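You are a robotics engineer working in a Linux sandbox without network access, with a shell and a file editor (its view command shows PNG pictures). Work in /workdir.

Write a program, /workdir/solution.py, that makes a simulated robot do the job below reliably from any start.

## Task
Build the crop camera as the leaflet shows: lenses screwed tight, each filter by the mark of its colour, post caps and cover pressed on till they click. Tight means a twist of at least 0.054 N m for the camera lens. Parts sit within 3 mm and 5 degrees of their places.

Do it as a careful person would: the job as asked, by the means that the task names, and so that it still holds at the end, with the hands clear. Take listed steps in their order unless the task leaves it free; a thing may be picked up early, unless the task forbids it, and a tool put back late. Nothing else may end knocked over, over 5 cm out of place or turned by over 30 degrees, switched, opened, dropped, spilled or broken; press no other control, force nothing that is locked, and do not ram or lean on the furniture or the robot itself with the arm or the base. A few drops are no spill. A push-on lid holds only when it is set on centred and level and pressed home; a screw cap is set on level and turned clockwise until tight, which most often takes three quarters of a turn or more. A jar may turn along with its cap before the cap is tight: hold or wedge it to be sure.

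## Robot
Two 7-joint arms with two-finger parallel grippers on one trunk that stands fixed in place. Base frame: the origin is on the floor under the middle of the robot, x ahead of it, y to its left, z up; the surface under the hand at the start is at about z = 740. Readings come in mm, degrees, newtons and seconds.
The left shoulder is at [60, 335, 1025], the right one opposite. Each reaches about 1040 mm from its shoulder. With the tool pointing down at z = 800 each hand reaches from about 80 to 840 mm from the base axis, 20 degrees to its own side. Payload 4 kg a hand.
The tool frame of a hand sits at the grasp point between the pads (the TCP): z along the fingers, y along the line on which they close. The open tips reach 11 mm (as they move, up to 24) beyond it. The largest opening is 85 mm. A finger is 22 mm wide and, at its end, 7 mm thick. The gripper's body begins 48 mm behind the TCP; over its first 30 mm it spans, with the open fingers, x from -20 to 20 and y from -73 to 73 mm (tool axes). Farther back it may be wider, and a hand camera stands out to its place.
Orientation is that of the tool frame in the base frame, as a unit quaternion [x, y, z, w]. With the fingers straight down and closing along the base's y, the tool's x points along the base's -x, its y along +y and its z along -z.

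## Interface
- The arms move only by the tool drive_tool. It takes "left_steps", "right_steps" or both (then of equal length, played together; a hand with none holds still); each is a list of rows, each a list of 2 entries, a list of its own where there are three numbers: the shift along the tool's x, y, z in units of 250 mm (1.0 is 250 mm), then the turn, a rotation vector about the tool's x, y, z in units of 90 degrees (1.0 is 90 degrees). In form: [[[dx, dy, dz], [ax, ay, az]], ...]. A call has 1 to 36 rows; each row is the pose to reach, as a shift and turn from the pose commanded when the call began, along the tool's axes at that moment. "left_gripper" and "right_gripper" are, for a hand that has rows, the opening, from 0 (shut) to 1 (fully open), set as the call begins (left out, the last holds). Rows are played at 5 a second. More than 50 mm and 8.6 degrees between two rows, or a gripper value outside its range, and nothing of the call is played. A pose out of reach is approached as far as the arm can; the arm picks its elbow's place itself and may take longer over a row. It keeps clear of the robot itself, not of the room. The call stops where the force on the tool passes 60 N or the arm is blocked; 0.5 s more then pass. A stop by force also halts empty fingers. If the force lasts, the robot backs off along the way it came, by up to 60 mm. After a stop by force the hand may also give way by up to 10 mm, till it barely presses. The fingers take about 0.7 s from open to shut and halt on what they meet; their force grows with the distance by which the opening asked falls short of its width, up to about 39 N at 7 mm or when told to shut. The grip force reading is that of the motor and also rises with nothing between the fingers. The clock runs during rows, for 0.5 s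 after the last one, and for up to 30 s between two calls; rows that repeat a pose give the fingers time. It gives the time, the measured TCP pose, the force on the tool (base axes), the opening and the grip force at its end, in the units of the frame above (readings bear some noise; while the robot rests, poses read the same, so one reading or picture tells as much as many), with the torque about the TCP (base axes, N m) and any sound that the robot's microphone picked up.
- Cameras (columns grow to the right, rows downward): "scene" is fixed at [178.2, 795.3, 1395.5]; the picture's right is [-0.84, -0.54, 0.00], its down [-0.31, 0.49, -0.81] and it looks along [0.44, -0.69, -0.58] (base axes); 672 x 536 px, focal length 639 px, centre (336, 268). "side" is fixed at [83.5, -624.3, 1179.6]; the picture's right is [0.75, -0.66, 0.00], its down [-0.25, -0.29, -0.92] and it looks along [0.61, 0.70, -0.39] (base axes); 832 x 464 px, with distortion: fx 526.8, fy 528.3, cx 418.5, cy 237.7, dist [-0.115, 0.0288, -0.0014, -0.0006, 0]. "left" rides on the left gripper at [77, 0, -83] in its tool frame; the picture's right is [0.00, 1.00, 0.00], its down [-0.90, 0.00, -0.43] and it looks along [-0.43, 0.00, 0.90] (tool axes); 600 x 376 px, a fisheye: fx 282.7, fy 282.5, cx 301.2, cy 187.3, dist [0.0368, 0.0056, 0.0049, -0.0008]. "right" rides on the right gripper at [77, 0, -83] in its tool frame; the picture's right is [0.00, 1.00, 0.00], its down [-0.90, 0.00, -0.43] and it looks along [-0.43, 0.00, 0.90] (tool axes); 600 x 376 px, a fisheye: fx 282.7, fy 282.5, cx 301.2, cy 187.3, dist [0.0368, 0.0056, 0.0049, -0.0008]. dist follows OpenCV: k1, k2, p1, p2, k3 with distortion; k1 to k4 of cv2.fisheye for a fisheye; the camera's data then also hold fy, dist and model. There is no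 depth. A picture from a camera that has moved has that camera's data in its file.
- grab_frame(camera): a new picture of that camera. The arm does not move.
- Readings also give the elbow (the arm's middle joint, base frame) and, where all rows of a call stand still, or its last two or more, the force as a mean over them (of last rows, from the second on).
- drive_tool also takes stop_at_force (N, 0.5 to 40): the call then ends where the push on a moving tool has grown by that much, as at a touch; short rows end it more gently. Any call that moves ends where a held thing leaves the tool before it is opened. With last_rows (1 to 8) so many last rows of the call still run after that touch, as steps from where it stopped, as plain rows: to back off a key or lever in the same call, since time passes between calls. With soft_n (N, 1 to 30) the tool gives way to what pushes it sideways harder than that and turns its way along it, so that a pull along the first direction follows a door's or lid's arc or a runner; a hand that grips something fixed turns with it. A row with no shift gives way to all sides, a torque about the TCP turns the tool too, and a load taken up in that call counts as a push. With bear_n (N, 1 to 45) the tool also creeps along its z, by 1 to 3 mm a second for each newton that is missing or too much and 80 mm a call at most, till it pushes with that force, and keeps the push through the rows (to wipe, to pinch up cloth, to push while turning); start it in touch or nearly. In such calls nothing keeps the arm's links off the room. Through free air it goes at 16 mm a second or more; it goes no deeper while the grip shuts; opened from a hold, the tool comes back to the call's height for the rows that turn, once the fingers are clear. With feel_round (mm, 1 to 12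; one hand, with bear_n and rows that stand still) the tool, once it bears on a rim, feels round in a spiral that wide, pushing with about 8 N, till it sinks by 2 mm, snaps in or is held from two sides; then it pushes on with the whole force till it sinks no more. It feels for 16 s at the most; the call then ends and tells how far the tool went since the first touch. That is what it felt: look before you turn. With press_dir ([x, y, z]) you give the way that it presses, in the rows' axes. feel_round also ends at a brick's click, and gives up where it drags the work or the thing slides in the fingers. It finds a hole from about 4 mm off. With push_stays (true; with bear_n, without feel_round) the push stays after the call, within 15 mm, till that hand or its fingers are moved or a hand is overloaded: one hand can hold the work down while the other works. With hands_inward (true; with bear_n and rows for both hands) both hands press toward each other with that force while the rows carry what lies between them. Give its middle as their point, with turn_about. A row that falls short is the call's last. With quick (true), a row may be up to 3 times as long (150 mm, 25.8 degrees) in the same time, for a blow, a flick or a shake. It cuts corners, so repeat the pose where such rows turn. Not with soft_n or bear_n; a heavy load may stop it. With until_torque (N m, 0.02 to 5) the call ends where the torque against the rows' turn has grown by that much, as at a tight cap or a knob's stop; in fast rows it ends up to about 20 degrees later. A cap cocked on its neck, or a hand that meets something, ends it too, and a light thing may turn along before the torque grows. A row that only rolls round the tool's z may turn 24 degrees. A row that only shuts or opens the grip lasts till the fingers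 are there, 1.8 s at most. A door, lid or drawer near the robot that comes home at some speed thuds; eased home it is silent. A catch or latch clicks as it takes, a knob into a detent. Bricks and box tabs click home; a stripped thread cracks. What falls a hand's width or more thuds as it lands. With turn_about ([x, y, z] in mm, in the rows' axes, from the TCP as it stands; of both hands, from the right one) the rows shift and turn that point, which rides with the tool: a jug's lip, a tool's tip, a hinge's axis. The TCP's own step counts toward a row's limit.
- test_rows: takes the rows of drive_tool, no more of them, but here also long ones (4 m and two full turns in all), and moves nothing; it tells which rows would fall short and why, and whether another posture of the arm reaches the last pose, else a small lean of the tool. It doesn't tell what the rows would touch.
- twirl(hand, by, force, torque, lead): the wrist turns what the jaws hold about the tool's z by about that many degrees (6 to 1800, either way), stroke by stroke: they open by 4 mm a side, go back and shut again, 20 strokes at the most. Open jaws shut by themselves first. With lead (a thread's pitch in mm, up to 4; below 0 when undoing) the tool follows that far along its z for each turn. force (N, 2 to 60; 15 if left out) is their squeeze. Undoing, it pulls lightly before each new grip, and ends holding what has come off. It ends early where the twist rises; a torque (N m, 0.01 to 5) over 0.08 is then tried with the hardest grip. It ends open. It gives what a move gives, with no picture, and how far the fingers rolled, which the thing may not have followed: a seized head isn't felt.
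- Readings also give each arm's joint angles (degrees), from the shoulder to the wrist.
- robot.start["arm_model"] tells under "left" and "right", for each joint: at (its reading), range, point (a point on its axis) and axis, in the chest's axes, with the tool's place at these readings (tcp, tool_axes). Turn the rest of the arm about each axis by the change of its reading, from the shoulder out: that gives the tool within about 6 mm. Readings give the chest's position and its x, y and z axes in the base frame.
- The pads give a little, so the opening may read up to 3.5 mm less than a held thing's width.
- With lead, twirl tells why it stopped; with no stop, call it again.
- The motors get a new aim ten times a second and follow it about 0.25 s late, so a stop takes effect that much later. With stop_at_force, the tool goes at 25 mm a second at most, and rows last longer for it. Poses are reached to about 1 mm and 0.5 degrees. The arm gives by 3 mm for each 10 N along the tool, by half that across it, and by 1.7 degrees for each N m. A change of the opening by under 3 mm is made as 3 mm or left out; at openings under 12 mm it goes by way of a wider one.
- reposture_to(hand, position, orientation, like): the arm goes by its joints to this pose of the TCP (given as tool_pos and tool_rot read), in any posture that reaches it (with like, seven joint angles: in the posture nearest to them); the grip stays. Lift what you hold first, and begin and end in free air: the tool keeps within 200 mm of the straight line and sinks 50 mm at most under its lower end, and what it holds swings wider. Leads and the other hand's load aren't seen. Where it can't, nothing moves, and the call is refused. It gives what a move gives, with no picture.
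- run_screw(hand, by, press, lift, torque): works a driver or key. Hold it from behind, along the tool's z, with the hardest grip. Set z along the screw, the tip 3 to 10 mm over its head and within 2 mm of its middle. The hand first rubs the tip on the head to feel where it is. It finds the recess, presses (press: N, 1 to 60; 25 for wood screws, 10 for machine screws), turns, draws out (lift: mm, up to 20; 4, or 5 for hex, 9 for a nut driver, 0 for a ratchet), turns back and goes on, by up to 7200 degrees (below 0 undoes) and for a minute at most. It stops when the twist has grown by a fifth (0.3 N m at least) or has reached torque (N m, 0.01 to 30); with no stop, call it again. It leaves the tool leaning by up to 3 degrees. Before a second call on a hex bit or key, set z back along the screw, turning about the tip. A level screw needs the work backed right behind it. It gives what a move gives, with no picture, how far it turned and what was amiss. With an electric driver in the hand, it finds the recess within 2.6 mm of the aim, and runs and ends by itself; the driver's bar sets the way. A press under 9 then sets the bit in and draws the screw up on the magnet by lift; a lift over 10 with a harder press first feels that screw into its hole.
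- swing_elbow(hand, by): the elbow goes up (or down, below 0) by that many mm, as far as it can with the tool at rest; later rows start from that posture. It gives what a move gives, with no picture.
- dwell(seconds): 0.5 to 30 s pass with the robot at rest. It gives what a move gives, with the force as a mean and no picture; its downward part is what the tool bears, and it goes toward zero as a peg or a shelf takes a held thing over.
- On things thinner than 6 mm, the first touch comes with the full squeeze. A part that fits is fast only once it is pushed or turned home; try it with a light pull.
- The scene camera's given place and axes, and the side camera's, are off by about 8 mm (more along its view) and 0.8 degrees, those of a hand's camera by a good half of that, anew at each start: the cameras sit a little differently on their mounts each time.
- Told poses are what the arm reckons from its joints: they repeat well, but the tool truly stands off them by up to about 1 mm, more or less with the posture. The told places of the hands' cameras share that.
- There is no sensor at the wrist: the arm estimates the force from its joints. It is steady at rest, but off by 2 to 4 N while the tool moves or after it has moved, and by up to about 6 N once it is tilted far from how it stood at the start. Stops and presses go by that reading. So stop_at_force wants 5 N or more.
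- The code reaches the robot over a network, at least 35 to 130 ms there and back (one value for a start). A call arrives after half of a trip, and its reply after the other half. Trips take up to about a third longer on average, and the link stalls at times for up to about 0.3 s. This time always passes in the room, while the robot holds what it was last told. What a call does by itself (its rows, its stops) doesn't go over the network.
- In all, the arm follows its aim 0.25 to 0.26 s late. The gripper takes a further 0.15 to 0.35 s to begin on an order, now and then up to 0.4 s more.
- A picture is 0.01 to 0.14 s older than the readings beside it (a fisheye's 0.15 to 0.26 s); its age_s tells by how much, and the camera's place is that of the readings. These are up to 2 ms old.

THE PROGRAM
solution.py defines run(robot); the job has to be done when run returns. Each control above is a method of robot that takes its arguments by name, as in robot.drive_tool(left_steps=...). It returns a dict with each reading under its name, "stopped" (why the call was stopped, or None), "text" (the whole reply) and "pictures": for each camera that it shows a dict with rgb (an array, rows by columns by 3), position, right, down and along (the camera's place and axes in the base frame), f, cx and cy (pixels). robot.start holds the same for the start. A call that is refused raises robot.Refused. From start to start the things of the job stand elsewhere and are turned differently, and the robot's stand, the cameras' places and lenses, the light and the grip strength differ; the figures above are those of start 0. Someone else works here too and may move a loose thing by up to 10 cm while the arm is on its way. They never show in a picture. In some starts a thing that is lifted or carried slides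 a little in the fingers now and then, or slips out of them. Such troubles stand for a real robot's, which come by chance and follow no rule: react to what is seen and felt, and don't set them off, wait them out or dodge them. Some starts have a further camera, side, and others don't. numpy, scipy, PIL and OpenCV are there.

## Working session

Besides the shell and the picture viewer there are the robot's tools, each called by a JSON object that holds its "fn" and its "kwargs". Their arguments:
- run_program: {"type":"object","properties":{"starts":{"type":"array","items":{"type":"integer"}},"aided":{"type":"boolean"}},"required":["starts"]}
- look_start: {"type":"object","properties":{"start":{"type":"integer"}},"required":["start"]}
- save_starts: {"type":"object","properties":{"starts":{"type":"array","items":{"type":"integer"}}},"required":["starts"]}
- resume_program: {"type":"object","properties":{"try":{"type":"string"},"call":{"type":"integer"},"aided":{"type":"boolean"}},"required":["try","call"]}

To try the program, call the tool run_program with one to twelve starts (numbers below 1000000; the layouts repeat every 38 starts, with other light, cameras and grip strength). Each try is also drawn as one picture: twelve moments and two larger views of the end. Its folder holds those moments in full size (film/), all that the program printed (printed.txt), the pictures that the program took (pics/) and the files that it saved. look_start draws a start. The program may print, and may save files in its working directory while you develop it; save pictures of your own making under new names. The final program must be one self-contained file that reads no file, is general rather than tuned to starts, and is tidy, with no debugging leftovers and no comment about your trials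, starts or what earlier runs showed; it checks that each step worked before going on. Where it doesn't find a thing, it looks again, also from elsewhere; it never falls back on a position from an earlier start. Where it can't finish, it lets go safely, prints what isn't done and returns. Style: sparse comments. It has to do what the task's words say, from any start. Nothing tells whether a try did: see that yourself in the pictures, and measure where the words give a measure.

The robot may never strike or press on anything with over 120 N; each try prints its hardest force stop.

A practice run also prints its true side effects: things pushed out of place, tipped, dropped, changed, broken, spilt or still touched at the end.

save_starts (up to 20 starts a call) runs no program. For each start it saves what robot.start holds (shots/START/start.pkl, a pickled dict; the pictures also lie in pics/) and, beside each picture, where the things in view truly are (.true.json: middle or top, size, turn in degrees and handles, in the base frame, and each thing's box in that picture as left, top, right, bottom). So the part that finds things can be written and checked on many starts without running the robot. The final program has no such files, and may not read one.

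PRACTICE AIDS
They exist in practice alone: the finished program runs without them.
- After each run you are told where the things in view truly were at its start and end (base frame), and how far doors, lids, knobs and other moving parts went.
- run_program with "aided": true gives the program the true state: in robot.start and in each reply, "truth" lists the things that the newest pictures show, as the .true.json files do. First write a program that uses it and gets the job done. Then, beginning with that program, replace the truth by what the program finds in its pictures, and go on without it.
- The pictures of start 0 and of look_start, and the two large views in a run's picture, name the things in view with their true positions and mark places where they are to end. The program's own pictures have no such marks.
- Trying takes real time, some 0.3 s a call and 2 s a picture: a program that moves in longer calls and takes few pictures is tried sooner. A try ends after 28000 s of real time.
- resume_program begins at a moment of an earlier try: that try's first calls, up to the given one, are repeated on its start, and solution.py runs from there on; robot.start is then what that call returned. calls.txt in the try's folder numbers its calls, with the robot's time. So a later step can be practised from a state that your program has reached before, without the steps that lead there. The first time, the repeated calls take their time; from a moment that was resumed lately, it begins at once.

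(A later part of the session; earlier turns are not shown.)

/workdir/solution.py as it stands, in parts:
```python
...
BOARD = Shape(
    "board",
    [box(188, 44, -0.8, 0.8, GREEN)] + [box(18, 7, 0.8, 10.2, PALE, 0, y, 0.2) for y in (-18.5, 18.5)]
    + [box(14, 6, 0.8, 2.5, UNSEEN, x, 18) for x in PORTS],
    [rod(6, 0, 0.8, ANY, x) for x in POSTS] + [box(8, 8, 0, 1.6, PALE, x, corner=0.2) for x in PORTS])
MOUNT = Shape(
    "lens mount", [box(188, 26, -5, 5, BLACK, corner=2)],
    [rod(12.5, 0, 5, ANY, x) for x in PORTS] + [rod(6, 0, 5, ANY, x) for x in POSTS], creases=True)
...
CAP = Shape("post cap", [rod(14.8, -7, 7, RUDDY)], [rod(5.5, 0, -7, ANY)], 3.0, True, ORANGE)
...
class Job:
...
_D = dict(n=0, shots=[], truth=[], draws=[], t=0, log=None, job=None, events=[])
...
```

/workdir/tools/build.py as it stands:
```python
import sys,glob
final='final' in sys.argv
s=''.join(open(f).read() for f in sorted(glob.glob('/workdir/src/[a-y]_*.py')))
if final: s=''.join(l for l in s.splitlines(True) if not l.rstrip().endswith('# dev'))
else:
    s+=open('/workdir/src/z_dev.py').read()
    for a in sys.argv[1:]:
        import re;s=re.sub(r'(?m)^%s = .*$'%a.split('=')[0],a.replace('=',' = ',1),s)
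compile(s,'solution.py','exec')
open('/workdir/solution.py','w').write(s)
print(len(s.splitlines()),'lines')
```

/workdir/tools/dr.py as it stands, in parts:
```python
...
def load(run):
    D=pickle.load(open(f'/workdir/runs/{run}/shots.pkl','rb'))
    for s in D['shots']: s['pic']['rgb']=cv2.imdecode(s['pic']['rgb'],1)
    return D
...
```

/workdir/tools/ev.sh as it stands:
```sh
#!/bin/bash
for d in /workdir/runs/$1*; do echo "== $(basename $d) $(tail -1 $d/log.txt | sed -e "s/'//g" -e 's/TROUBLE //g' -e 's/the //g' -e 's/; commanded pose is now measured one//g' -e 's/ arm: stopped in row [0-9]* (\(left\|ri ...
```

{"fn": "run_program", "kwargs": {"starts": [2016,2024,2025,2026,2027,2028,2029,2030,2031,2032,2033,2034], "aided": true}}

```text
start 2016: the program ran to its end; ended at 962 s after 496 calls; force stops 0; side effects: none; picture: runs/027_start2016/film.png
truly, at the start (base frame, mm): four-sensor board middle [343.0, 200.0, 745.0], turned 80.0 degrees; lens mount middle [617.0, 264.0, 757.0], turned -84.0 degrees; band filter middle [397.0, -328.0, 746.0], turned 171.0 degrees; band filter middle [532.0, -170.0, 746.0], turned 112.0 degrees; band filter middle [506.0, -292.0, 746.0], turned 19.0 degrees; band filter middle [491.0, -232.0, 746.0], turned -49.0 degrees; camera lens middle [671.0, -169.0, 749.0], turned -175.0 degrees; camera lens middle [578.0, -221.0, 749.0], turned 106.0 degrees; camera lens middle [528.0, -338.0, 749.0], turned -39.0 degrees; camera lens middle [651.0, -411.0, 749.0], turned 132.0 degrees; post cap middle [375.0, -52.0, 747.0], turned 83.0 degrees; post cap middle [528.0, -41.0, 747.0], turned -143.0 degrees; camera cover middle [747.0, -329.0, 762.0], turned -71.0 degrees; camera back middle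 [610.0, 0.0, 767.0], turned -90.0 degrees
truly, at the end (base frame, mm): four-sensor board middle [610.0, -1.0, 770.0], turned -90.0 degrees; lens mount middle [611.0, -1.0, 772.0], turned -90.0 degrees; band filter middle [611.0, 56.0, 791.0], turned 111.0 degrees; band filter middle [611.0, 18.0, 791.0], turned 162.0 degrees; band filter middle [611.0, -20.0, 791.0], turned -1.0 degrees; band filter middle [611.0, -58.0, 791.0], turned -47.0 degrees; camera lens middle [611.0, 56.0, 782.0], turned 64.0 degrees; camera lens middle [611.0, -58.0, 782.0], turned -58.0 degrees; camera lens middle [611.0, -20.0, 782.0], turned -149.0 degrees; camera lens middle [611.0, 18.0, 782.0], turned -57.0 degrees; post cap middle [610.0, -87.0, 784.0], turned 64.0 degrees; post cap middle [610.0, 85.0, 784.0], turned -133.0 degrees; camera cover middle [610.0, -1.0, 779.0], turned -90.0 degrees

start 2024: the program ran to its end; ended at 978 s after 516 calls; force stops 0; side effects: none; picture: runs/027_start2024/film.png
truly, at the start (base frame, mm): four-sensor board middle [565.0, 189.0, 754.0], turned 151.0 degrees; lens mount middle [772.0, 186.0, 747.0], turned -57.0 degrees; band filter middle [559.0, -300.0, 746.0], turned -111.0 degrees; band filter middle [570.0, -192.0, 746.0], turned 71.0 degrees; band filter middle [390.0, -291.0, 746.0], turned -38.0 degrees; band filter middle [453.0, -171.0, 746.0], turned 41.0 degrees; camera lens middle [628.0, -217.0, 749.0], turned -139.0 degrees; camera lens middle [660.0, -253.0, 754.0], turned -90.0 degrees; camera lens middle [579.0, -357.0, 749.0], turned 110.0 degrees; camera lens middle [719.0, -394.0, 749.0], turned 88.0 degrees; post cap middle [584.0, 61.0, 747.0], turned -131.0 degrees; post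 cap middle [566.0, -67.0, 747.0], turned 62.0 degrees; camera cover middle [803.0, -211.0, 762.0], turned -83.0 degrees; camera back middle [660.0, 0.0, 767.0], turned -90.0 degrees
truly, at the end (base frame, mm): four-sensor board middle [660.0, -1.0, 770.0], turned -90.0 degrees; lens mount middle [661.0, 0.0, 772.0], turned -90.0 degrees; band filter middle [660.0, 57.0, 791.0], turned -93.0 degrees; band filter middle [661.0, 19.0, 791.0], turned 125.0 degrees; band filter middle [661.0, -18.0, 791.0], turned 20.0 degrees; band filter middle [661.0, -57.0, 791.0], turned 93.0 degrees; camera lens middle [661.0, -57.0, 782.0], turned -95.0 degrees; camera lens middle [660.0, 57.0, 782.0], turned -87.0 degrees; camera lens middle [661.0, 19.0, 782.0], turned -89.0 degrees; camera lens middle [661.0, -19.0, 782.0], turned -88.0 degrees; post cap middle [660.0, 86.0, 784.0], turned -125.0 degrees; post cap middle [660.0, -86.0, 784.0], turned 61.0 degrees; camera cover middle [660.0, 0.0, 779.0], turned -90.0 degrees

start 2025: the program ran to its end; ended at 973 s after 514 calls; force stops 0; side effects: none; picture: runs/027_start2025/film.png
truly, at the start (base frame, mm): four-sensor board middle [612.0, 242.0, 749.0], turned 180.0 degrees; lens mount middle [789.0, 244.0, 752.0], turned -53.0 degrees; band filter middle [468.0, -271.0, 746.0], turned 155.0 degrees; band filter middle [549.0, -231.0, 746.0], turned -168.0 degrees; band filter middle [494.0, -338.0, 746.0], turned -133.0 degrees; band filter middle [601.0, -192.0, 746.0], turned -54.0 degrees; camera lens middle [740.0, -259.0, 751.0], turned -4.0 degrees; camera lens middle [710.0, -303.0, 754.0], turned -90.0 degrees; camera lens middle [710.0, -348.0, 754.0], turned -90.0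 degrees; camera lens middle [684.0, -443.0, 749.0], turned 21.0 degrees; post cap middle [629.0, -95.0, 747.0], turned 89.0 degrees; post cap middle [677.0, -203.0, 747.0], turned -152.0 degrees; camera cover middle [840.0, -409.0, 762.0], turned -92.0 degrees; camera back middle [710.0, -50.0, 767.0], turned -90.0 degrees
truly, at the end (base frame, mm): four-sensor board middle [710.0, -51.0, 770.0], turned -90.0 degrees; lens mount middle [710.0, -51.0, 772.0], turned -90.0 degrees; band filter middle [710.0, 7.0, 791.0], turned 75.0 degrees; band filter middle [710.0, -32.0, 791.0], turned -158.0 degrees; band filter middle [710.0, -70.0, 791.0], turned -112.0 degrees; band filter middle [710.0, -108.0, 791.0], turned -44.0 degrees; camera lens middle [710.0, -108.0, 782.0], turned -99.0 degrees; camera lens middle [710.0, 6.0, 782.0], turned 70.0 degrees; camera lens middle [710.0, -32.0, 782.0], turned -18.0 degrees; camera lens middle [710.0, -70.0, 782.0], turned -98.0 degrees; post cap middle [710.0, 36.0, 784.0], turned 99.0 degrees; post cap middle [710.0, -136.0, 784.0], turned -142.0 degrees; camera cover middle [710.0, -50.0, 779.0], turned -90.0 degrees

start 2026: the program ran to its end; ended at 968 s after 489 calls; force stops 0; side effects: none; picture: runs/027_start2026/film.png
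truly, at the start (base frame, mm): four-sensor board middle [579.0, 300.0, 753.0], turned -153.0 degrees; lens mount middle [720.0, 445.0, 757.0], turned 98.0 degrees; band filter middle [487.0, -230.0, 746.0], turned -139.0 degrees; band filter middle [571.0, 3.0, 746.0], turned 69.0 degrees; band filter middle [559.0, -318.0, 746.0], turned -85.0 degrees; band filter middle [466.0, -62.0, 746.0], turned 38.0 degrees; camera lens middle [634.0, -99.0, 749.0], turned 32.0 degrees; camera lens middle [710.0, -153.0, 754.0], turned -90.0 degrees; camera lens middle [710.0, -198.0, 754.0], turned -90.0 degrees; camera lens middle [651.0, -263.0, 749.0], turned 17.0 degrees; post cap middle [636.0, 22.0, 747.0], turned 154.0 degrees; post cap middle [642.0, 135.0, 747.0], turned 36.0 degrees; camera cover middle [865.0, -134.0, 762.0], turned -104.0 degrees; camera back middle [710.0, 100.0, 767.0], turned -90.0 degrees
truly, at the end (base frame, mm): four-sensor board middle [710.0, 99.0, 770.0], turned -90.0 degrees; lens mount middle [711.0, 99.0, 772.0], turned 90.0 degrees; band filter middle [711.0, 157.0, 791.0], turned -69.0 degrees; band filter middle [711.0, 118.0, 791.0], turned 109.0 degrees; band filter middle [711.0, 81.0, 791.0], turned 155.0 degrees; band filter middle [711.0, 42.0, 791.0], turned 62.0 degrees; camera lens middle [711.0, 80.0, 782.0], turned -149.0 degrees; camera lens middle [711.0, 156.0, 782.0], turned -77.0 degrees; camera lens middle [711.0, 118.0, 782.0], turned 41.0 degrees; camera lens middle [711.0, 42.0, 782.0], turned -111.0 degrees; post cap middle [710.0, 185.0, 784.0], turned 171.0 degrees; post cap middle [710.0, 13.0, 784.0], turned 144.0 degrees; camera cover middle [710.0, 99.0, 779.0], turned -90.0 degrees

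start 2027: the program ran to its end; ended at 943 s after 504 calls; force stops 0; side effects: none; picture: runs/027_start2027/film.png
truly, at the start (base frame, mm): four-sensor board middle [412.0, 273.0, 745.0], turned 91.0 degrees; lens mount middle [601.0, 385.0, 754.0], turned 9.0 degrees; band filter middle [520.0, -210.0, 746.0], turned -80.0 degrees; band filter middle [437.0, 36.0, 746.0], turned 121.0 degrees; band filter middle [600.0, -298.0, 746.0], turned 131.0 degrees; band filter middle [527.0, -122.0, 746.0], turned -7.0 degrees; camera lens middle [606.0, -18.0, 749.0], turned 106.0 degrees; camera lens middle [610.0, -103.0, 754.0], turned -90.0 degrees; camera lens middle [576.0, -219.0, 749.0], turned -106.0 degrees; camera lens middle [713.0, -201.0, 749.0], turned 64.0 degrees; post cap middle [476.0, 192.0, 747.0], turned 79.0 degrees; post cap middle [535.0, 117.0, 747.0], turned -144.0 degrees; camera cover middle [807.0, -165.0, 762.0], turned 78.0 degrees; camera back middle [610.0, 150.0, 767.0], turned -90.0 degrees; camera leaflet middle [861.0, 317.0, 873.0], turned -80.0 degrees
truly, at the end (base frame, mm): four-sensor board middle [611.0, 150.0, 770.0], turned -90.0 degrees; lens mount middle [611.0, 150.0, 772.0], turned -90.0 degrees; band filter middle [610.0, 207.0, 791.0], turned -42.0 degrees; band filter middle [611.0, 169.0, 791.0], turned -178.0 degrees; band filter middle [611.0, 131.0, 791.0], turned 80.0 degrees; band filter middle [611.0, 92.0, 791.0], turned 3.0 degrees; camera lens middle [611.0, 93.0, 782.0], turned 83.0 degrees; camera lens middle [611.0, 207.0, 782.0], turned -98.0 degrees; camera lens middle [611.0, 131.0, 782.0], turned 44.0 degrees; camera lens middle [611.0, 169.0, 782.0], turned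 -80.0 degrees; post cap middle [610.0, 64.0, 784.0], turned 69.0 degrees; post cap middle [610.0, 236.0, 784.0], turned -133.0 degrees; camera cover middle [610.0, 150.0, 779.0], turned 90.0 degrees

start 2028: the program ran to its end; ended at 1044 s after 543 calls; force stops 0; side effects: none; picture: runs/027_start2028/film.png
truly, at the start (base frame, mm): four-sensor board middle [503.0, 178.0, 745.0], turned 164.0 degrees; lens mount middle [792.0, 242.0, 754.0], turned -31.0 degrees; band filter middle [590.0, -124.0, 746.0], turned -73.0 degrees; band filter middle [441.0, -120.0, 746.0], turned -18.0 degrees; band filter middle [503.0, -232.0, 746.0], turned -51.0 degrees; band filter middle [628.0, -209.0, 746.0], turned -107.0 degrees; camera lens middle [742.0, -166.0, 749.0], turned 4.0 degrees; camera lens middle [710.0, -203.0, 754.0], turned -90.0 degrees; camera lens middle [675.0, -219.0, 749.0], turned -89.0 degrees; camera lens middle [577.0, -308.0, 749.0], turned 12.0 degrees; post cap middle [591.0, 76.0, 747.0], turned 54.0 degrees; post cap middle [630.0, 105.0, 747.0], turned 97.0 degrees; camera cover middle [836.0, -324.0, 762.0], turned 85.0 degrees; camera back middle [710.0, 50.0, 767.0], turned -90.0 degrees
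truly, at the end (base frame, mm): four-sensor board middle [710.0, 49.0, 770.0], turned -90.0 degrees; lens mount middle [710.0, 49.0, 772.0], turned -90.0 degrees; band filter middle [710.0, 105.0, 791.0], turned -54.0 degrees; band filter middle [710.0, 68.0, 791.0], turned 13.0 degrees; band filter middle [710.0, 30.0, 791.0], turned -167.0 degrees; band filter middle [710.0, -9.0, 791.0], turned -128.0 degrees; camera lens middle [710.0, -8.0, 782.0], turned 18.0 degrees; camera lens middle [710.0, 106.0, 782.0], turned 62.0 degrees; camera lens middle [710.0, 30.0, 782.0], turned -85.0 degrees; camera lens middle [710.0, 68.0, 782.0], turned -111.0 degrees; post cap middle [710.0, 135.0, 784.0], turned 64.0 degrees; post cap middle [710.0, -37.0, 784.0], turned 143.0 degrees; camera cover middle [710.0, 49.0, 779.0], turned 90.0 degrees

start 2029: the program ran to its end; ended at 920 s after 493 calls; force stops 0; side effects: none; picture: runs/027_start2029/film.png
truly, at the start (base frame, mm): four-sensor board middle [559.0, 366.0, 749.0], turned 163.0 degrees; lens mount middle [774.0, 384.0, 745.0], turned -86.0 degrees; band filter middle [403.0, -110.0, 746.0], turned 147.0 degrees; band filter middle [571.0, -41.0, 746.0], turned -149.0 degrees; band filter middle [593.0, -212.0, 746.0], turned 92.0 degrees; band filter middle [493.0, -177.0, 746.0], turned -175.0 degrees; camera lens middle [660.0, -158.0, 754.0], turned -90.0 degrees; camera lens middle [660.0, -203.0, 754.0], turned -90.0 degrees; camera lens middle [660.0, -248.0, 754.0], turned -90.0 degrees; camera lens middle [613.0, -319.0, 749.0], turned -143.0 degrees; post cap middle [459.0, 115.0, 747.0], turned -99.0 degrees; post cap middle [583.0, 174.0, 747.0], turned 24.0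 degrees; camera cover middle [833.0, -254.0, 762.0], turned 116.0 degrees; camera back middle [660.0, 50.0, 767.0], turned -90.0 degrees
truly, at the end (base frame, mm): four-sensor board middle [660.0, 50.0, 770.0], turned -90.0 degrees; lens mount middle [661.0, 50.0, 772.0], turned -90.0 degrees; band filter middle [661.0, 107.0, 791.0], turned -133.0 degrees; band filter middle [661.0, 69.0, 791.0], turned -126.0 degrees; band filter middle [661.0, 30.0, 791.0], turned 63.0 degrees; band filter middle [661.0, -7.0, 791.0], turned 164.0 degrees; camera lens middle [661.0, 31.0, 782.0], turned -79.0 degrees; camera lens middle [661.0, 69.0, 782.0], turned -68.0 degrees; camera lens middle [661.0, 107.0, 782.0], turned 50.0 degrees; camera lens middle [661.0, -7.0, 782.0], turned 110.0 degrees; post cap middle [660.0, 136.0, 784.0], turned -89.0 degrees; post cap middle [660.0, -36.0, 784.0], turned 88.0 degrees; camera cover middle [660.0, 50.0, 779.0], turned -90.0 degrees

start 2030: the program ran to its end; ended at 884 s after 485 calls; force stops 0; side effects: none; picture: runs/027_start2030/film.png
truly, at the start (base frame, mm): four-sensor board middle [552.0, 489.0, 756.0], turned 72.0 degrees; lens mount middle [719.0, 188.0, 745.0], turned -103.0 degrees; band filter middle [473.0, -205.0, 746.0], turned 52.0 degrees; band filter middle [450.0, 38.0, 746.0], turned 34.0 degrees; band filter middle [488.0, -148.0, 746.0], turned 89.0 degrees; band filter middle [430.0, -74.0, 746.0], turned -108.0 degrees; camera lens middle [602.0, -1.0, 749.0], turned -135.0 degrees; camera lens middle [610.0, -103.0, 754.0], turned -90.0 degrees; camera lens middle [557.0, -100.0, 749.0], turned 151.0 degrees; camera lens middle [610.0, -193.0, 754.0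], turned -90.0 degrees; post cap middle [434.0, 145.0, 747.0], turned -124.0 degrees; post cap middle [469.0, 106.0, 747.0], turned -135.0 degrees; camera cover middle [721.0, -80.0, 762.0], turned -77.0 degrees; camera back middle [610.0, 150.0, 767.0], turned -90.0 degrees
truly, at the end (base frame, mm): four-sensor board middle [610.0, 150.0, 770.0], turned -90.0 degrees; lens mount middle [610.0, 149.0, 772.0], turned -90.0 degrees; band filter middle [610.0, 206.0, 791.0], turned 59.0 degrees; band filter middle [610.0, 168.0, 791.0], turned 55.0 degrees; band filter middle [610.0, 130.0, 791.0], turned 89.0 degrees; band filter middle [609.0, 92.0, 791.0], turned -89.0 degrees; camera lens middle [609.0, 92.0, 782.0], turned -99.0 degrees; camera lens middle [610.0, 206.0, 782.0], turned -59.0 degrees; camera lens middle [610.0, 130.0, 782.0], turned 172.0 degrees; camera lens middle [610.0, 168.0, 782.0], turned 1.0 degrees; post cap middle [610.0, 63.0, 784.0], turned -120.0 degrees; post cap middle [610.0, 235.0, 784.0], turned -114.0 degrees; camera cover middle [610.0, 149.0, 779.0], turned -90.0 degrees

start 2031: the program ran to its end; ended at 967 s after 506 calls; force stops 0; side effects: none; picture: runs/027_start2031/film.png
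truly, at the start (base frame, mm): four-sensor board middle [362.0, 110.0, 745.0], turned 151.0 degrees; lens mount middle [685.0, 212.0, 749.0], turned -52.0 degrees; band filter middle [506.0, -293.0, 746.0], turned -30.0 degrees; band filter middle [442.0, -93.0, 746.0], turned -174.0 degrees; band filter middle [427.0, -358.0, 746.0], turned 49.0 degrees; band filter middle [371.0, -164.0, 746.0], turned 41.0 degrees; camera lens middle [555.0, -280.0, 749.0], turned 38.0 degrees; camera lens middle [610.0, -303.0, 754.0], turned -90.0 degrees; camera lens middle [578.0, -408.0, 749.0], turned -60.0 degrees; camera lens middle [475.0, -358.0, 749.0], turned -2.0 degrees; post cap middle [548.0, 91.0, 747.0], turned 146.0 degrees; post cap middle [539.0, -103.0, 747.0], turned -53.0 degrees; camera cover middle [698.0, -238.0, 762.0], turned -87.0 degrees; camera back middle [610.0, -50.0, 767.0], turned -90.0 degrees
truly, at the end (base frame, mm): four-sensor board middle [610.0, -50.0, 770.0], turned -90.0 degrees; lens mount middle [610.0, -49.0, 772.0], turned -90.0 degrees; band filter middle [610.0, 7.0, 791.0], turned -7.0 degrees; band filter middle [609.0, -30.0, 791.0], turned 136.0 degrees; band filter middle [609.0, -68.0, 791.0], turned 77.0 degrees; band filter middle [609.0, -106.0, 791.0], turned 0.0 degrees; camera lens middle [610.0, -30.0, 782.0], turned 86.0 degrees; camera lens middle [610.0, 8.0, 782.0], turned -57.0 degrees; camera lens middle [609.0, -106.0, 782.0], turned 87.0 degrees; camera lens middle [610.0, -68.0, 782.0], turned -97.0 degrees; post cap middle [610.0, 36.0, 784.0], turned 141.0 degrees; post cap middle [610.0, -136.0, 784.0], turned -55.0 degrees; camera cover middle [610.0, -50.0, 779.0], turned -90.0 degrees

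start 2032: the program ran to its end; ended at 976 s after 518 calls; force stops 0; side effects: none; picture: runs/027_start2032/film.png
truly, at the start (base frame, mm): four-sensor board middle [636.0, 390.0, 756.0], turned -115.0 degrees; lens mount middle [760.0, 307.0, 745.0], turned -107.0 degrees; band filter middle [516.0, -136.0, 746.0], turned -75.0 degrees; band filter middle [498.0, -84.0, 746.0], turned -165.0 degrees; band filter middle [576.0, -360.0, 746.0], turned -12.0 degrees; band filter middle [507.0, -197.0, 746.0], turned 52.0 degrees; camera lens middle [631.0, -160.0, 749.0], turned 66.0 degrees; camera lens middle [632.0, -200.0, 749.0], turned -96.0 degrees; camera lens middle [583.0, -170.0, 749.0], turned -39.0 degrees; camera lens middle [660.0, -293.0, 754.0], turned -90.0 degrees; post cap middle [545.0, 157.0, 747.0], turned 153.0 degrees; post cap middle [485.0, -15.0, 747.0], turned -61.0 degrees; camera cover middle [849.0, -216.0, 762.0], turned -56.0 degrees; camera back middle [660.0, 50.0, 767.0], turned -90.0 degrees
truly, at the end (base frame, mm): four-sensor board middle [660.0, 50.0, 770.0], turned -90.0 degrees; lens mount middle [660.0, 50.0, 772.0], turned -90.0 degrees; band filter middle [659.0, 107.0, 791.0], turned -34.0 degrees; band filter middle [659.0, 69.0, 791.0], turned -148.0 degrees; band filter middle [659.0, 31.0, 791.0], turned 27.0 degrees; band filter middle [660.0, -8.0, 791.0], turned 63.0 degrees; camera lens middle [660.0, -7.0, 782.0], turned -75.0 degrees; camera lens middle [660.0, 31.0, 782.0], turned -180.0 degrees; camera lens middle [660.0, 69.0, 782.0], turned -78.0 degrees; camera lens middle [660.0, 107.0, 782.0], turned -58.0 degrees; post cap middle [660.0, 136.0, 784.0], turned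 142.0 degrees; post cap middle [660.0, -36.0, 784.0], turned -51.0 degrees; camera cover middle [660.0, 50.0, 779.0], turned -90.0 degrees

start 2033: the program ran to its end; ended at 876 s after 464 calls; force stops 0; side effects: none; picture: runs/027_start2033/film.png
truly, at the start (base frame, mm): four-sensor board middle [641.0, 338.0, 756.0], turned -102.0 degrees; lens mount middle [498.0, 284.0, 745.0], turned 59.0 degrees; band filter middle [502.0, -159.0, 746.0], turned 36.0 degrees; band filter middle [719.0, -196.0, 746.0], turned -72.0 degrees; band filter middle [658.0, -417.0, 746.0], turned 47.0 degrees; band filter middle [495.0, -254.0, 746.0], turned 139.0 degrees; camera lens middle [566.0, -65.0, 749.0], turned -166.0 degrees; camera lens middle [660.0, -253.0, 754.0], turned -90.0 degrees; camera lens middle [660.0, -298.0, 754.0], turned -90.0 degrees; camera lens middle [616.0, -199.0, 749.0], turned -48.0 degrees; post cap middle [513.0, 67.0, 747.0], turned -82.0 degrees; post cap middle [523.0, 124.0, 747.0], turned -59.0 degrees; camera cover middle [825.0, -304.0, 762.0], turned -64.0 degrees; camera back middle [660.0, 0.0, 767.0], turned -90.0 degrees
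truly, at the end (base frame, mm): four-sensor board middle [660.0, -1.0, 770.0], turned -90.0 degrees; lens mount middle [660.0, 0.0, 772.0], turned 90.0 degrees; band filter middle [661.0, 56.0, 791.0], turned -102.0 degrees; band filter middle [660.0, 19.0, 791.0], turned -52.0 degrees; band filter middle [661.0, -19.0, 791.0], turned 87.0 degrees; band filter middle [661.0, -58.0, 791.0], turned 99.0 degrees; camera lens middle [661.0, -57.0, 782.0], turned -87.0 degrees; camera lens middle [660.0, 19.0, 782.0], turned -77.0 degrees; camera lens middle [660.0, 57.0, 782.0], turned -58.0 degrees; camera lens middle [660.0, -19.0, 782.0], turned -78.0 degrees; post cap middle [660.0, 86.0, 784.0], turned -81.0 degrees; post cap middle [660.0, -86.0, 784.0], turned -57.0 degrees; camera cover middle [660.0, 0.0, 779.0], turned 90.0 degrees

start 2034: the program ran to its end; ended at 1025 s after 535 calls; force stops 0; side effects: none; picture: runs/027_start2034/film.png
truly, at the start (base frame, mm): four-sensor board middle [559.0, 255.0, 755.0], turned -99.0 degrees; lens mount middle [681.0, 382.0, 745.0], turned -58.0 degrees; band filter middle [429.0, -310.0, 746.0], turned -160.0 degrees; band filter middle [483.0, -190.0, 746.0], turned -30.0 degrees; band filter middle [355.0, -359.0, 746.0], turned -6.0 degrees; band filter middle [407.0, -239.0, 746.0], turned -69.0 degrees; camera lens middle [571.0, -192.0, 749.0], turned 139.0 degrees; camera lens middle [610.0, -253.0, 754.0], turned -90.0 degrees; camera lens middle [610.0, -298.0, 754.0], turned -90.0 degrees; camera lens middle [684.0, -238.0, 749.0], turned -126.0 degrees; post cap middle [524.0, -52.0, 747.0], turned -24.0 degrees; post cap middle [418.0, -72.0, 747.0], turned 117.0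 degrees; camera cover middle [749.0, -341.0, 762.0], turned 92.0 degrees; camera back middle [610.0, 0.0, 767.0], turned -90.0 degrees
truly, at the end (base frame, mm): four-sensor board middle [611.0, 1.0, 770.0], turned -90.0 degrees; lens mount middle [611.0, 1.0, 772.0], turned -90.0 degrees; band filter middle [611.0, 57.0, 791.0], turned -131.0 degrees; band filter middle [611.0, 19.0, 791.0], turned -20.0 degrees; band filter middle [611.0, -18.0, 791.0], turned 45.0 degrees; band filter middle [611.0, -56.0, 791.0], turned -107.0 degrees; camera lens middle [611.0, -56.0, 782.0], turned -76.0 degrees; camera lens middle [611.0, 58.0, 782.0], turned -47.0 degrees; camera lens middle [611.0, 20.0, 782.0], turned -58.0 degrees; camera lens middle [611.0, -18.0, 782.0], turned -136.0 degrees; post cap middle [610.0, 86.0, 784.0], turned -4.0 degrees; post cap middle [610.0, -86.0, 784.0], turned 107.0 degrees; camera cover middle [610.0, 0.0, 779.0], turned 90.0 degrees
```

```bash
cd /workdir && tools/ev.sh 027 700; cat runs/027_start2016/printed.txt | head
```

```text
== 027_start2016 sim 962 cpu 85 elbow 1010 [#327 DETOUR lens]
== 027_start2024 sim 978 cpu 75 elbow 1017 [#59 left: held thing left tool, #333 DETOUR lens, #439 UNSURE]
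== 027_start2025 sim 973 cpu 82 elbow 973 [#82 post cap is not where it was, #327 DETOUR lens, #482 DETOUR cover]
== 027_start2026 sim 968 cpu 76 elbow 884 [#310 DETOUR lens]
== 027_start2027 sim 942 cpu 76 elbow 1066 [#259 DETOUR lens, #333 DETOUR lens]
== 027_start2028 sim 1044 cpu 92 elbow 1062 [#198 DETOUR lens, #276 DETOUR lens, #350 DETOUR lens, #356 lens is not where it was, #511 DETOUR cover]
== 027_start2029 sim 920 cpu 68 elbow 982 [#108 left: held thing left tool]
== 027_start2030 sim 884 cpu 75 elbow 978 [#312 DETOUR lens]
== 027_start2031 sim 967 cpu 79 elbow 978 [#258 DETOUR lens, #333 DETOUR lens]
== 027_start2032 sim 976 cpu 76 elbow 890 [#263 DETOUR lens, #337 DETOUR lens]
== 027_start2033 sim 876 cpu 66 elbow 980 []
== 027_start2034 sim 1025 cpu 87 elbow 921 [#273 DETOUR lens, #349 DETOUR lens, #499 right: held thing left tool]
```

View /workdir/runs/027_start2016/film.png

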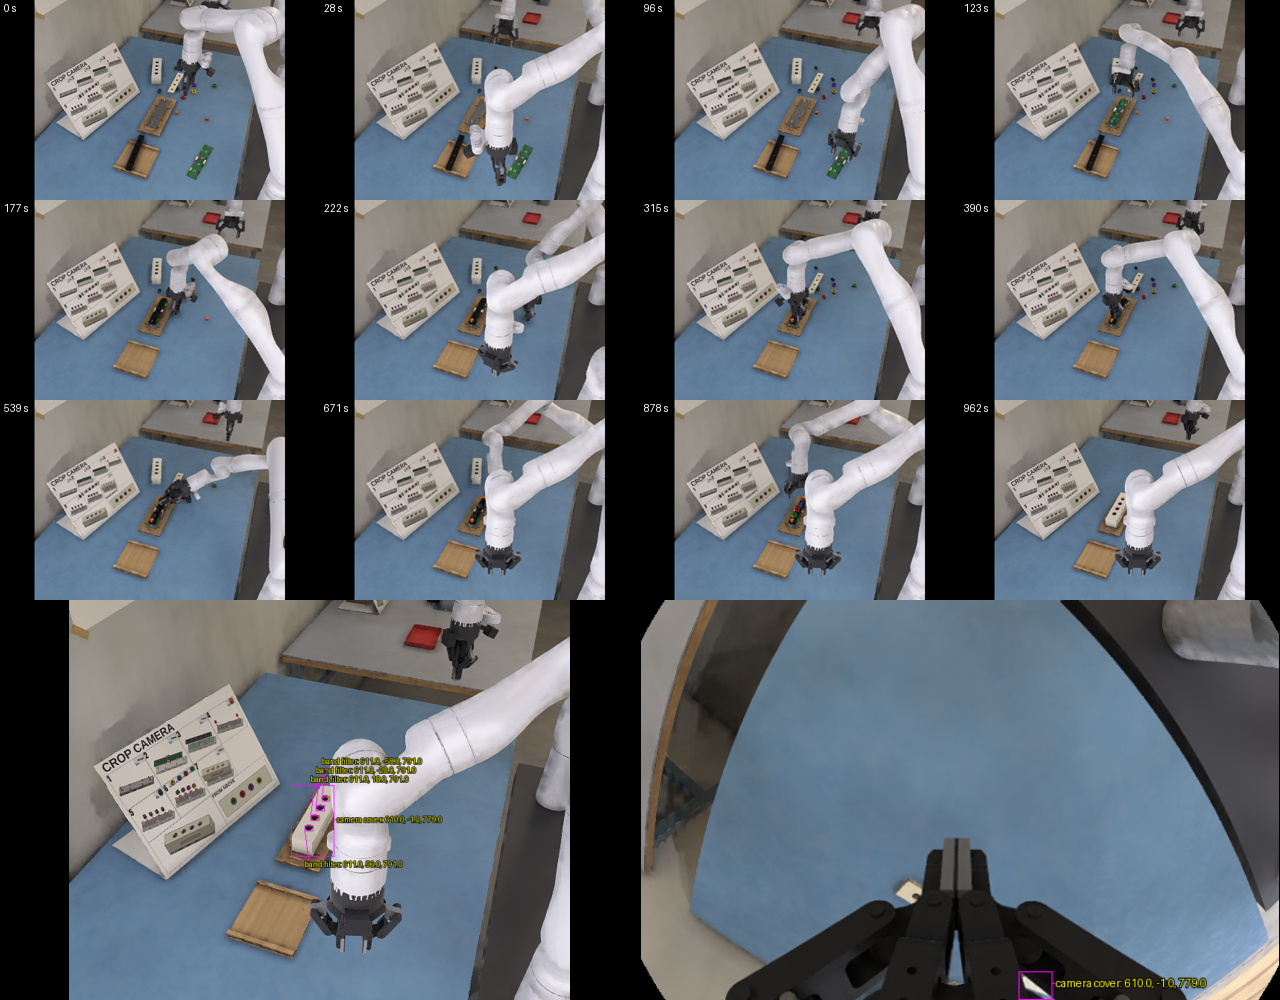

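```bash
cd /workdir && cat src/z_dev.py; cat tools/lg.sh; tools/lg.sh 026_start2016 68 110 200
```

```text
# ---- development logging
import pickle, time, traceback, os
np.set_printoptions(precision=1, suppress=True, linewidth=220)
_D = dict(n=0, shots=[], truth=[], draws=[], t=0, log=None, job=None, events=[])


LIMIT = 1700
DROPS = False


def _log(*a):
    if _D["log"] is None:
        _D["log"] = open("log.txt", "w")
    print(*a, file=_D["log"], flush=True)


def _f(v, k=1):
    return ",".join("%.*f" % (k, a) for a in np.ravel(v))


def _thing(th):
    key = {"board": "board", "lens mount": "mount", "cover": "cover", "post cap": "cap", "lens": "camera lens", "jig": "back"}.get(
        th.shape.name, "filter" if "filter" in th.shape.name else "??")
    c = apply(th.pose, np.array([0, 0, 4.7 if th.shape is BOARD else 18 if th.shape is JIG else 0]))
    ts = sorted([t for t in _D["truth"] if key in t["name"]], key=lambda t: norm(c - t["centre"]))
    s = "<%s q%.2f %s t%.0f y%.0f" % (th.shape.name, th.quality, _f(c), angle(th.pose[:3, 2], Z),
                                     heading(-th.pose[:, 2] if th.shape.round else th.pose[:, 0]))
    if ts:
        s += " | ERR %s t%d y%d" % (_f(c - ts[0]["centre"]), ts[0]["tilt"], ts[0]["yaw"])
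    return s + ">"


def _fmt(a):
    if isinstance(a, Thing):
        return _thing(a)
    if isinstance(a, np.ndarray) and a.shape == (4, 4):
        return "[%s yaw %.0f tilt %.0f roll %.0f]" % (_f(spot(a)), yaw_of(a), angle(a[:3, 2], -Z), np.degrees(np.arcsin(a[2, 1])))
    if isinstance(a, np.ndarray):
        return _f(a, 2)
    return "%.2f" % a if isinstance(a, float) else str(a)


def note(*a, views=None, draw=None, others=()):
    if a:
        _log("   ", ("\n      " if a[0] == "stock" else " ").join(_fmt(x) for x in a), "S%d" % (len(_D["shots"]) - 1) if views else "")
        if a[0] in ("TROUBLE", "UNSURE", "DETOUR"):
            _D["events"].append("#%d %s" % (_D["n"], " ".join(a)))
    draw = draw or [x for x in a if isinstance(x, Thing)]
    if (views or a[:1] == ("stock",)) and draw:
        pack = lambda ts: [(t.shape.name, t.pose.copy(), t.quality) for t in ts]
        _D["draws"].append(dict(shot=len(_D["shots"]) - 1, tag=a[0] if a else "work", things=pack(draw),
                                others=pack([o for o in (others or _D["job"].things()) if o not in draw])))


_call = Arm.call


def _logged(self, name, **kw):
    _D["n"] += 1
    try:
        r = _call(self, name, **kw)
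    except Trouble as e:
        _log("#%d" % _D["n"], self.side[0], name, "REFUSED", e)
        raise
    _D["t"] = r["time"]
    if r["time"] > LIMIT:
        raise RuntimeError("time limit")
    extra = [l.split("; the commanded")[0].replace("the force on the tool changed by as much as was asked", "force") for l in r["text"].split("\n")
             if not any(k in l for k in ("_tool_pos", "_tool_rot", "_force:", "_torque:", "_opening:", "joint angles", "_elbow", "chest ",
                                         "mean force", "finger_force", "allow a turn", "time:", "truth", "so far"))]
    _D["low"] = min(_D.get("low", 9999), self.elbow[2])
    who = [f.name for f in traceback.extract_stack()[:-1] if f.name not in ("drive", "call", "play")][-2:]
    _log("#%d %.0fs" % (_D["n"], r["time"]), self.side[0], "/".join(who), len(kw.get(self.side + "_steps", [])), _fmt(self.pose), "F", _f(self.force, 0),
         "op", self.opening, "q %s e%.0f" % (_f(self.joints, 0), self.elbow[2]) if who[-1] in ("travel", "spin") else "",
         "T%.2f" % r[self.side + "_torque"][2] if who[-1] == "spin" or name == "twirl" else "", extra or "")
    return r


def _look(self):
    _D["n"] += 1
    r = self.robot.grab_frame(camera=self.side)
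    tr = r.get("truth") or []
    names = [(t["name"], np.array(t["centre"])) for t in tr]
    _D["truth"] = tr
    _D["shots"].append(dict(pic=r["pictures"][self.side], p=spot(self.pose), R=self.pose[:3, :3], op=self.opening, q=self.joints,
                            truth=tr, hand=self.side, off=self.offset, n=_D["n"], tag=traceback.extract_stack()[-2].name))
    return View(r["pictures"][self.side], self.pose, self.opening, self.offset)


Arm.call = _logged
Arm.look = _look
_init = Job.__init__


def _job_init(self, robot):
    _init(self, robot)
    _D["job"] = self


Job.__init__ = _job_init
_run = run
_drive, _fit_part = Arm.drive, Job.fit_part


def _dropping(self, poses, opening=None, **options):
    names = [f.name for f in traceback.extract_stack()]
    if _D.get("drop") and self.load and names[-3:-1] == ["line_up", "travel"] and "put_down" not in names:
        left = norm(spot(np.array(poses)) - spot(poses[-1]))
        k = int(np.argmax(left <= _D.pop("drop")))
        if k > 1:
            _drive(self, poses[:k - 1])
        _drive(self, poses[max(k - 1, 0):k + 2], self.opening + 15)
        self.grip(0)
        raise Trouble("DROP " + self.load.shape.name)
    return _drive(self, poses, opening, **options)


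def _fit_dropping(self, shape, place):
    rng = _D.setdefault("rng", np.random.default_rng(int(abs(self.frame[:2, 3].sum() * 1000))))
    if rng.random() < (DROPS[0] if shape.round else DROPS[1]):
        _D["drop"] = rng.uniform(1, 70)
    return _fit_part(self, shape, place)


def _collect(self, todo):
    self.persist(self.get_bearings, 4)
    steps = [(BOARD, 0), (MOUNT, 0)] + [(CAP, p) for p in POSTS] + [(LENS, p) for p in PORTS] + list(zip(FILTERS.values(), PORTS)) + [(COVER, 0)]
    persist = self.persist
    self.persist = lambda step, tries: persist(step, min(tries, 4))
    for shape, place in steps:
        try:
            part = self.fit_part(shape, place)
            if shape in (CAP, COVER):
                self.press_home(part)
        except Trouble as e:
            note("TROUBLE", "SKIPPED " + shape.name)
            if shape in (BOARD, MOUNT):
                return
            self.recover()


if DROPS:
    Arm.drive, Job.fit_part, Job.build = _dropping, _fit_dropping, _collect


def run(robot):
    t0 = time.time()
    try:
        _run(robot)
    except Exception:
        _log(traceback.format_exc())
        print(traceback.format_exc()[-150:])
    finally:
        for s in _D["shots"]:
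            s["pic"] = dict(s["pic"], rgb=cv2.imencode(".png", s["pic"]["rgb"])[1])
        pickle.dump(dict(shots=_D["shots"], draws=_D["draws"]), open("shots.pkl", "wb"))
        _log("END sim %.0f real %.0f cpu %.0f elbow %.0f" % (_D["t"], time.time() - t0, time.process_time(), _D.get("low", 0)), _D["events"])
#!/bin/bash
# lg.sh run from to : compact log between call numbers
awk -v a=$2 -v b=$3 '/^#/{n=substr($1,2)+0} n>=a && n<=b' /workdir/runs/$1/log.txt | grep -v "^      <" | grep -v "^    stock" | sed -e 's/ q  *$//' -e 's/ q  \[/ [/' -e 's/<jig q0.00 [^|]*|/</' -e 's/stopped in row/stop/' -e 's/ (\(left\|right\) hand)//' | cut -c1-${4:-190}
```

```bash
cd /workdir && python3 tools/build.py LIMIT=420 && cat >> solution.py <<'EOF'


_choose = Job.choose
def _refusing(self, arm, goals):
    key = ("refused", arm.load.shape.name, goals.seated)
    if key not in _D and arm.load.shape in (BOARD, MOUNT, CAP):
        _D[key] = 1
        return None
    return _choose(self, arm, goals)
Job.choose = _refusing
EOF
```

```text
2052 lines
```

{"fn": "run_program", "kwargs": {"starts": [2016,2035,2036,2037], "aided": true}}

```text
start 2016: the program ran to its end; ended at 422 s after 222 calls; force stops 0; side effects: none; picture: runs/028_start2016/film.png
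truly, at the start (base frame, mm): four-sensor board middle [343.0, 200.0, 745.0], turned 80.0 degrees; lens mount middle [617.0, 264.0, 757.0], turned -84.0 degrees; band filter middle [397.0, -328.0, 746.0], turned 171.0 degrees; band filter middle [532.0, -170.0, 746.0], turned 112.0 degrees; band filter middle [506.0, -292.0, 746.0], turned 19.0 degrees; band filter middle [491.0, -232.0, 746.0], turned -49.0 degrees; camera lens middle [671.0, -169.0, 749.0], turned -175.0 degrees; camera lens middle [578.0, -221.0, 749.0], turned 106.0 degrees; camera lens middle [528.0, -338.0, 749.0], turned -39.0 degrees; camera lens middle [651.0, -411.0, 749.0], turned 132.0 degrees; post cap middle [375.0, -52.0, 747.0], turned 83.0 degrees; post cap middle [528.0, -41.0, 747.0], turned -143.0 degrees; camera cover middle [747.0, -329.0, 762.0], turned -71.0 degrees; camera back middle [610.0, 0.0, 767.0], turned -90.0 degrees
truly, at the end (base frame, mm): four-sensor board middle [610.0, -1.0, 770.0], turned -90.0 degrees; lens mount middle [611.0, -1.0, 772.0], turned 90.0 degrees; band filter middle [397.0, -328.0, 746.0], turned 171.0 degrees; band filter middle [532.0, -170.0, 746.0], turned 112.0 degrees; band filter middle [506.0, -292.0, 746.0], turned 19.0 degrees; band filter middle [491.0, -232.0, 746.0], turned -49.0 degrees; camera lens middle [671.0, -169.0, 749.0], turned -175.0 degrees; camera lens middle [578.0, -221.0, 749.0], turned 106.0 degrees; camera lens middle [528.0, -338.0, 749.0], turned -39.0 degrees; camera lens middle [611.0, 56.0, 783.0], turned -136.0 degrees; post cap middle [610.0, 86.0, 784.0], turned 116.0 degrees; post cap middle [610.0, -86.0, 784.0], turned -142.0 degrees; camera cover middle [747.0, -329.0, 762.0], turned -71.0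 degrees; camera back middle [610.0, 0.0, 767.0], turned -90.0 degrees; camera leaflet middle [915.0, 49.0, 873.0], turned -104.0 degrees
Stopped: time limit. Not done: lenses, filters, cover.
 **{self.side + "_steps": rows}, **options)
  File "solution.py", line 1962, in _logged
    raise RuntimeError("time limit")
RuntimeError: time limit

start 2035: the program ran to its end; ended at 427 s after 226 calls; force stops 0; side effects: none; picture: runs/028_start2035/film.png
truly, at the start (base frame, mm): four-sensor board middle [686.0, 374.0, 753.0], turned 94.0 degrees; lens mount middle [391.0, 210.0, 745.0], turned -71.0 degrees; band filter middle [531.0, -280.0, 746.0], turned -90.0 degrees; band filter middle [485.0, -90.0, 746.0], turned 163.0 degrees; band filter middle [584.0, -397.0, 746.0], turned -69.0 degrees; band filter middle [460.0, -179.0, 746.0], turned 51.0 degrees; camera lens middle [706.0, -69.0, 749.0], turned 26.0 degrees; camera lens middle [729.0, -145.0, 749.0], turned -174.0 degrees; camera lens middle [578.0, -298.0, 749.0], turned -121.0 degrees; camera lens middle [577.0, -358.0, 749.0], turned 42.0 degrees; post cap middle [386.0, -16.0, 747.0], turned -178.0 degrees; post cap middle [541.0, -88.0, 747.0], turned -121.0 degrees; camera cover middle [775.0, -292.0, 762.0], turned 107.0 degrees; camera back middle [610.0, 0.0, 767.0], turned -90.0 degrees; camera leaflet middle [939.0, 98.0, 873.0], turned -94.0 degrees
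truly, at the end (base frame, mm): four-sensor board middle [610.0, 0.0, 770.0], turned -90.0 degrees; lens mount middle [610.0, 0.0, 772.0], turned 90.0 degrees; band filter middle [531.0, -280.0, 746.0], turned -90.0 degrees; band filter middle [485.0, -90.0, 746.0], turned 163.0 degrees; band filter middle [584.0, -397.0, 746.0], turned -69.0 degrees; band filter middle [460.0, -179.0, 746.0], turned 51.0 degrees; camera lens middle [610.0, 57.0, 782.0], turned 90.0 degrees; camera lens middle [729.0, -145.0, 749.0], turned -174.0 degrees; camera lens middle [578.0, -298.0, 749.0], turned -121.0 degrees; camera lens middle [577.0, -358.0, 749.0], turned 42.0 degrees; post cap middle [610.0, 86.0, 784.0], turned -157.0 degrees; post cap middle [610.0, -86.0, 784.0], turned -121.0 degrees; camera cover middle [775.0, -292.0, 762.0], turned 107.0 degrees; camera back middle [610.0, 0.0, 767.0], turned -90.0 degrees; camera leaflet middle [939.0, 98.0, 873.0], turned -94.0 degrees
Stopped: time limit. Not done: lenses, filters, cover.
 **{self.side + "_steps": rows}, **options)
  File "solution.py", line 1962, in _logged
    raise RuntimeError("time limit")
RuntimeError: time limit

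start 2036: the program ran to its end; ended at 422 s after 239 calls; force stops 0; side effects: none; picture: runs/028_start2036/film.png
truly, at the start (base frame, mm): four-sensor board middle [670.0, 412.0, 749.0], turned -171.0 degrees; lens mount middle [427.0, 432.0, 745.0], turned -70.0 degrees; band filter middle [386.0, -134.0, 746.0], turned -7.0 degrees; band filter middle [412.0, 28.0, 746.0], turned 75.0 degrees; band filter middle [380.0, -190.0, 746.0], turned 85.0 degrees; band filter middle [451.0, -48.0, 746.0], turned -111.0 degrees; camera lens middle [550.0, -33.0, 749.0], turned 16.0 degrees; camera lens middle [610.0, -103.0, 754.0], turned -90.0 degrees; camera lens middle [673.0, -192.0, 749.0], turned 171.0 degrees; camera lens middle [543.0, -180.0, 749.0], turned -125.0 degrees; post cap middle [529.0, 295.0, 747.0], turned -41.0 degrees; post cap middle [537.0, 165.0, 747.0], turned 102.0 degrees; camera cover middle [785.0, -118.0, 762.0], turned 73.0 degrees; camera back middle [610.0, 150.0, 767.0], turned -90.0 degrees
truly, at the end (base frame, mm): four-sensor board middle [610.0, 150.0, 770.0], turned -90.0 degrees; lens mount middle [610.0, 150.0, 772.0], turned -90.0 degrees; band filter middle [386.0, -134.0, 746.0], turned -7.0 degrees; band filter middle [412.0, 28.0, 746.0], turned 75.0 degrees; band filter middle [380.0, -190.0, 746.0], turned 85.0 degrees; band filter middle [451.0, -48.0, 746.0], turned -111.0 degrees; camera lens middle [550.0, -33.0, 749.0], turned 16.0 degrees; camera lens middle [610.0, 207.0, 782.0], turned -68.0 degrees; camera lens middle [673.0, -192.0, 749.0], turned 171.0 degrees; camera lens middle [610.0, 169.0, 785.0], turned -130.0 degrees; post cap middle [610.0, 64.0, 784.0], turned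 -61.0 degrees; post cap middle [610.0, 236.0, 784.0], turned 111.0 degrees; camera cover middle [785.0, -118.0, 762.0], turned 73.0 degrees; camera back middle [610.0, 150.0, 767.0], turned -90.0 degrees; camera leaflet middle [918.0, 306.0, 873.0], turned -96.0 degrees
Stopped: time limit. Not done: lenses, filters, cover.
 **{self.side + "_steps": rows}, **options)
  File "solution.py", line 1962, in _logged
    raise RuntimeError("time limit")
RuntimeError: time limit

start 2037: the program ran to its end; ended at 422 s after 230 calls; force stops 0; side effects: none; picture: runs/028_start2037/film.png
truly, at the start (base frame, mm): four-sensor board middle [533.0, 341.0, 756.0], turned 76.0 degrees; lens mount middle [656.0, 463.0, 757.0], turned -126.0 degrees; band filter middle [432.0, -207.0, 746.0], turned -78.0 degrees; band filter middle [543.0, -77.0, 746.0], turned -40.0 degrees; band filter middle [553.0, -310.0, 746.0], turned -179.0 degrees; band filter middle [390.0, -8.0, 746.0], turned -6.0 degrees; camera lens middle [610.0, -108.0, 754.0], turned -90.0 degrees; camera lens middle [610.0, -153.0, 754.0], turned -90.0 degrees; camera lens middle [610.0, -198.0, 754.0], turned -90.0 degrees; camera lens middle [658.0, -163.0, 749.0], turned -91.0 degrees; post cap middle [405.0, 55.0, 747.0], turned -66.0 degrees; post cap middle [450.0, 77.0, 747.0], turned -6.0 degrees; camera cover middle [879.0, -90.0, 762.0], turned 24.0 degrees; camera back middle [610.0, 100.0, 767.0], turned -90.0 degrees
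truly, at the end (base frame, mm): four-sensor board middle [610.0, 100.0, 770.0], turned -90.0 degrees; lens mount middle [610.0, 100.0, 772.0], turned -90.0 degrees; band filter middle [432.0, -207.0, 746.0], turned -78.0 degrees; band filter middle [543.0, -77.0, 746.0], turned -40.0 degrees; band filter middle [553.0, -310.0, 746.0], turned -179.0 degrees; band filter middle [390.0, -8.0, 746.0], turned -6.0 degrees; camera lens middle [610.0, 157.0, 782.0], turned -69.0 degrees; camera lens middle [610.0, -153.0, 754.0], turned -90.0 degrees; camera lens middle [610.0, -198.0, 754.0], turned -90.0 degrees; camera lens middle [658.0, -163.0, 749.0], turned -91.0 degrees; post cap middle [610.0, 186.0, 784.0], turned -38.0 degrees; post cap middle [610.0, 14.0, 784.0], turned -10.0 degrees; camera cover middle [879.0, -90.0, 762.0], turned 24.0 degrees; camera back middle [610.0, 100.0, 767.0], turned -90.0 degrees
Stopped: time limit. Not done: lenses, filters, cover.
 **{self.side + "_steps": rows}, **options)
  File "solution.py", line 1962, in _logged
    raise RuntimeError("time limit")
RuntimeError: time limit
```

```bash
cd /workdir && tools/ev.sh 028 700
```

```text
== 028_start2016 sim 422 cpu 62 elbow 1067 [#41 DETOUR board, #77 DETOUR lens mount, #113 DETOUR post cap]
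== 028_start2035 sim 427 cpu 41 elbow 1099 [#39 DETOUR board, #76 DETOUR lens mount, #110 DETOUR post cap]
== 028_start2036 sim 422 cpu 44 elbow 1093 [#39 DETOUR board, #74 DETOUR lens mount, #108 DETOUR post cap]
== 028_start2037 sim 422 cpu 49 elbow 1133 [#39 DETOUR board, #76 DETOUR lens mount, #112 DETOUR post cap]
```

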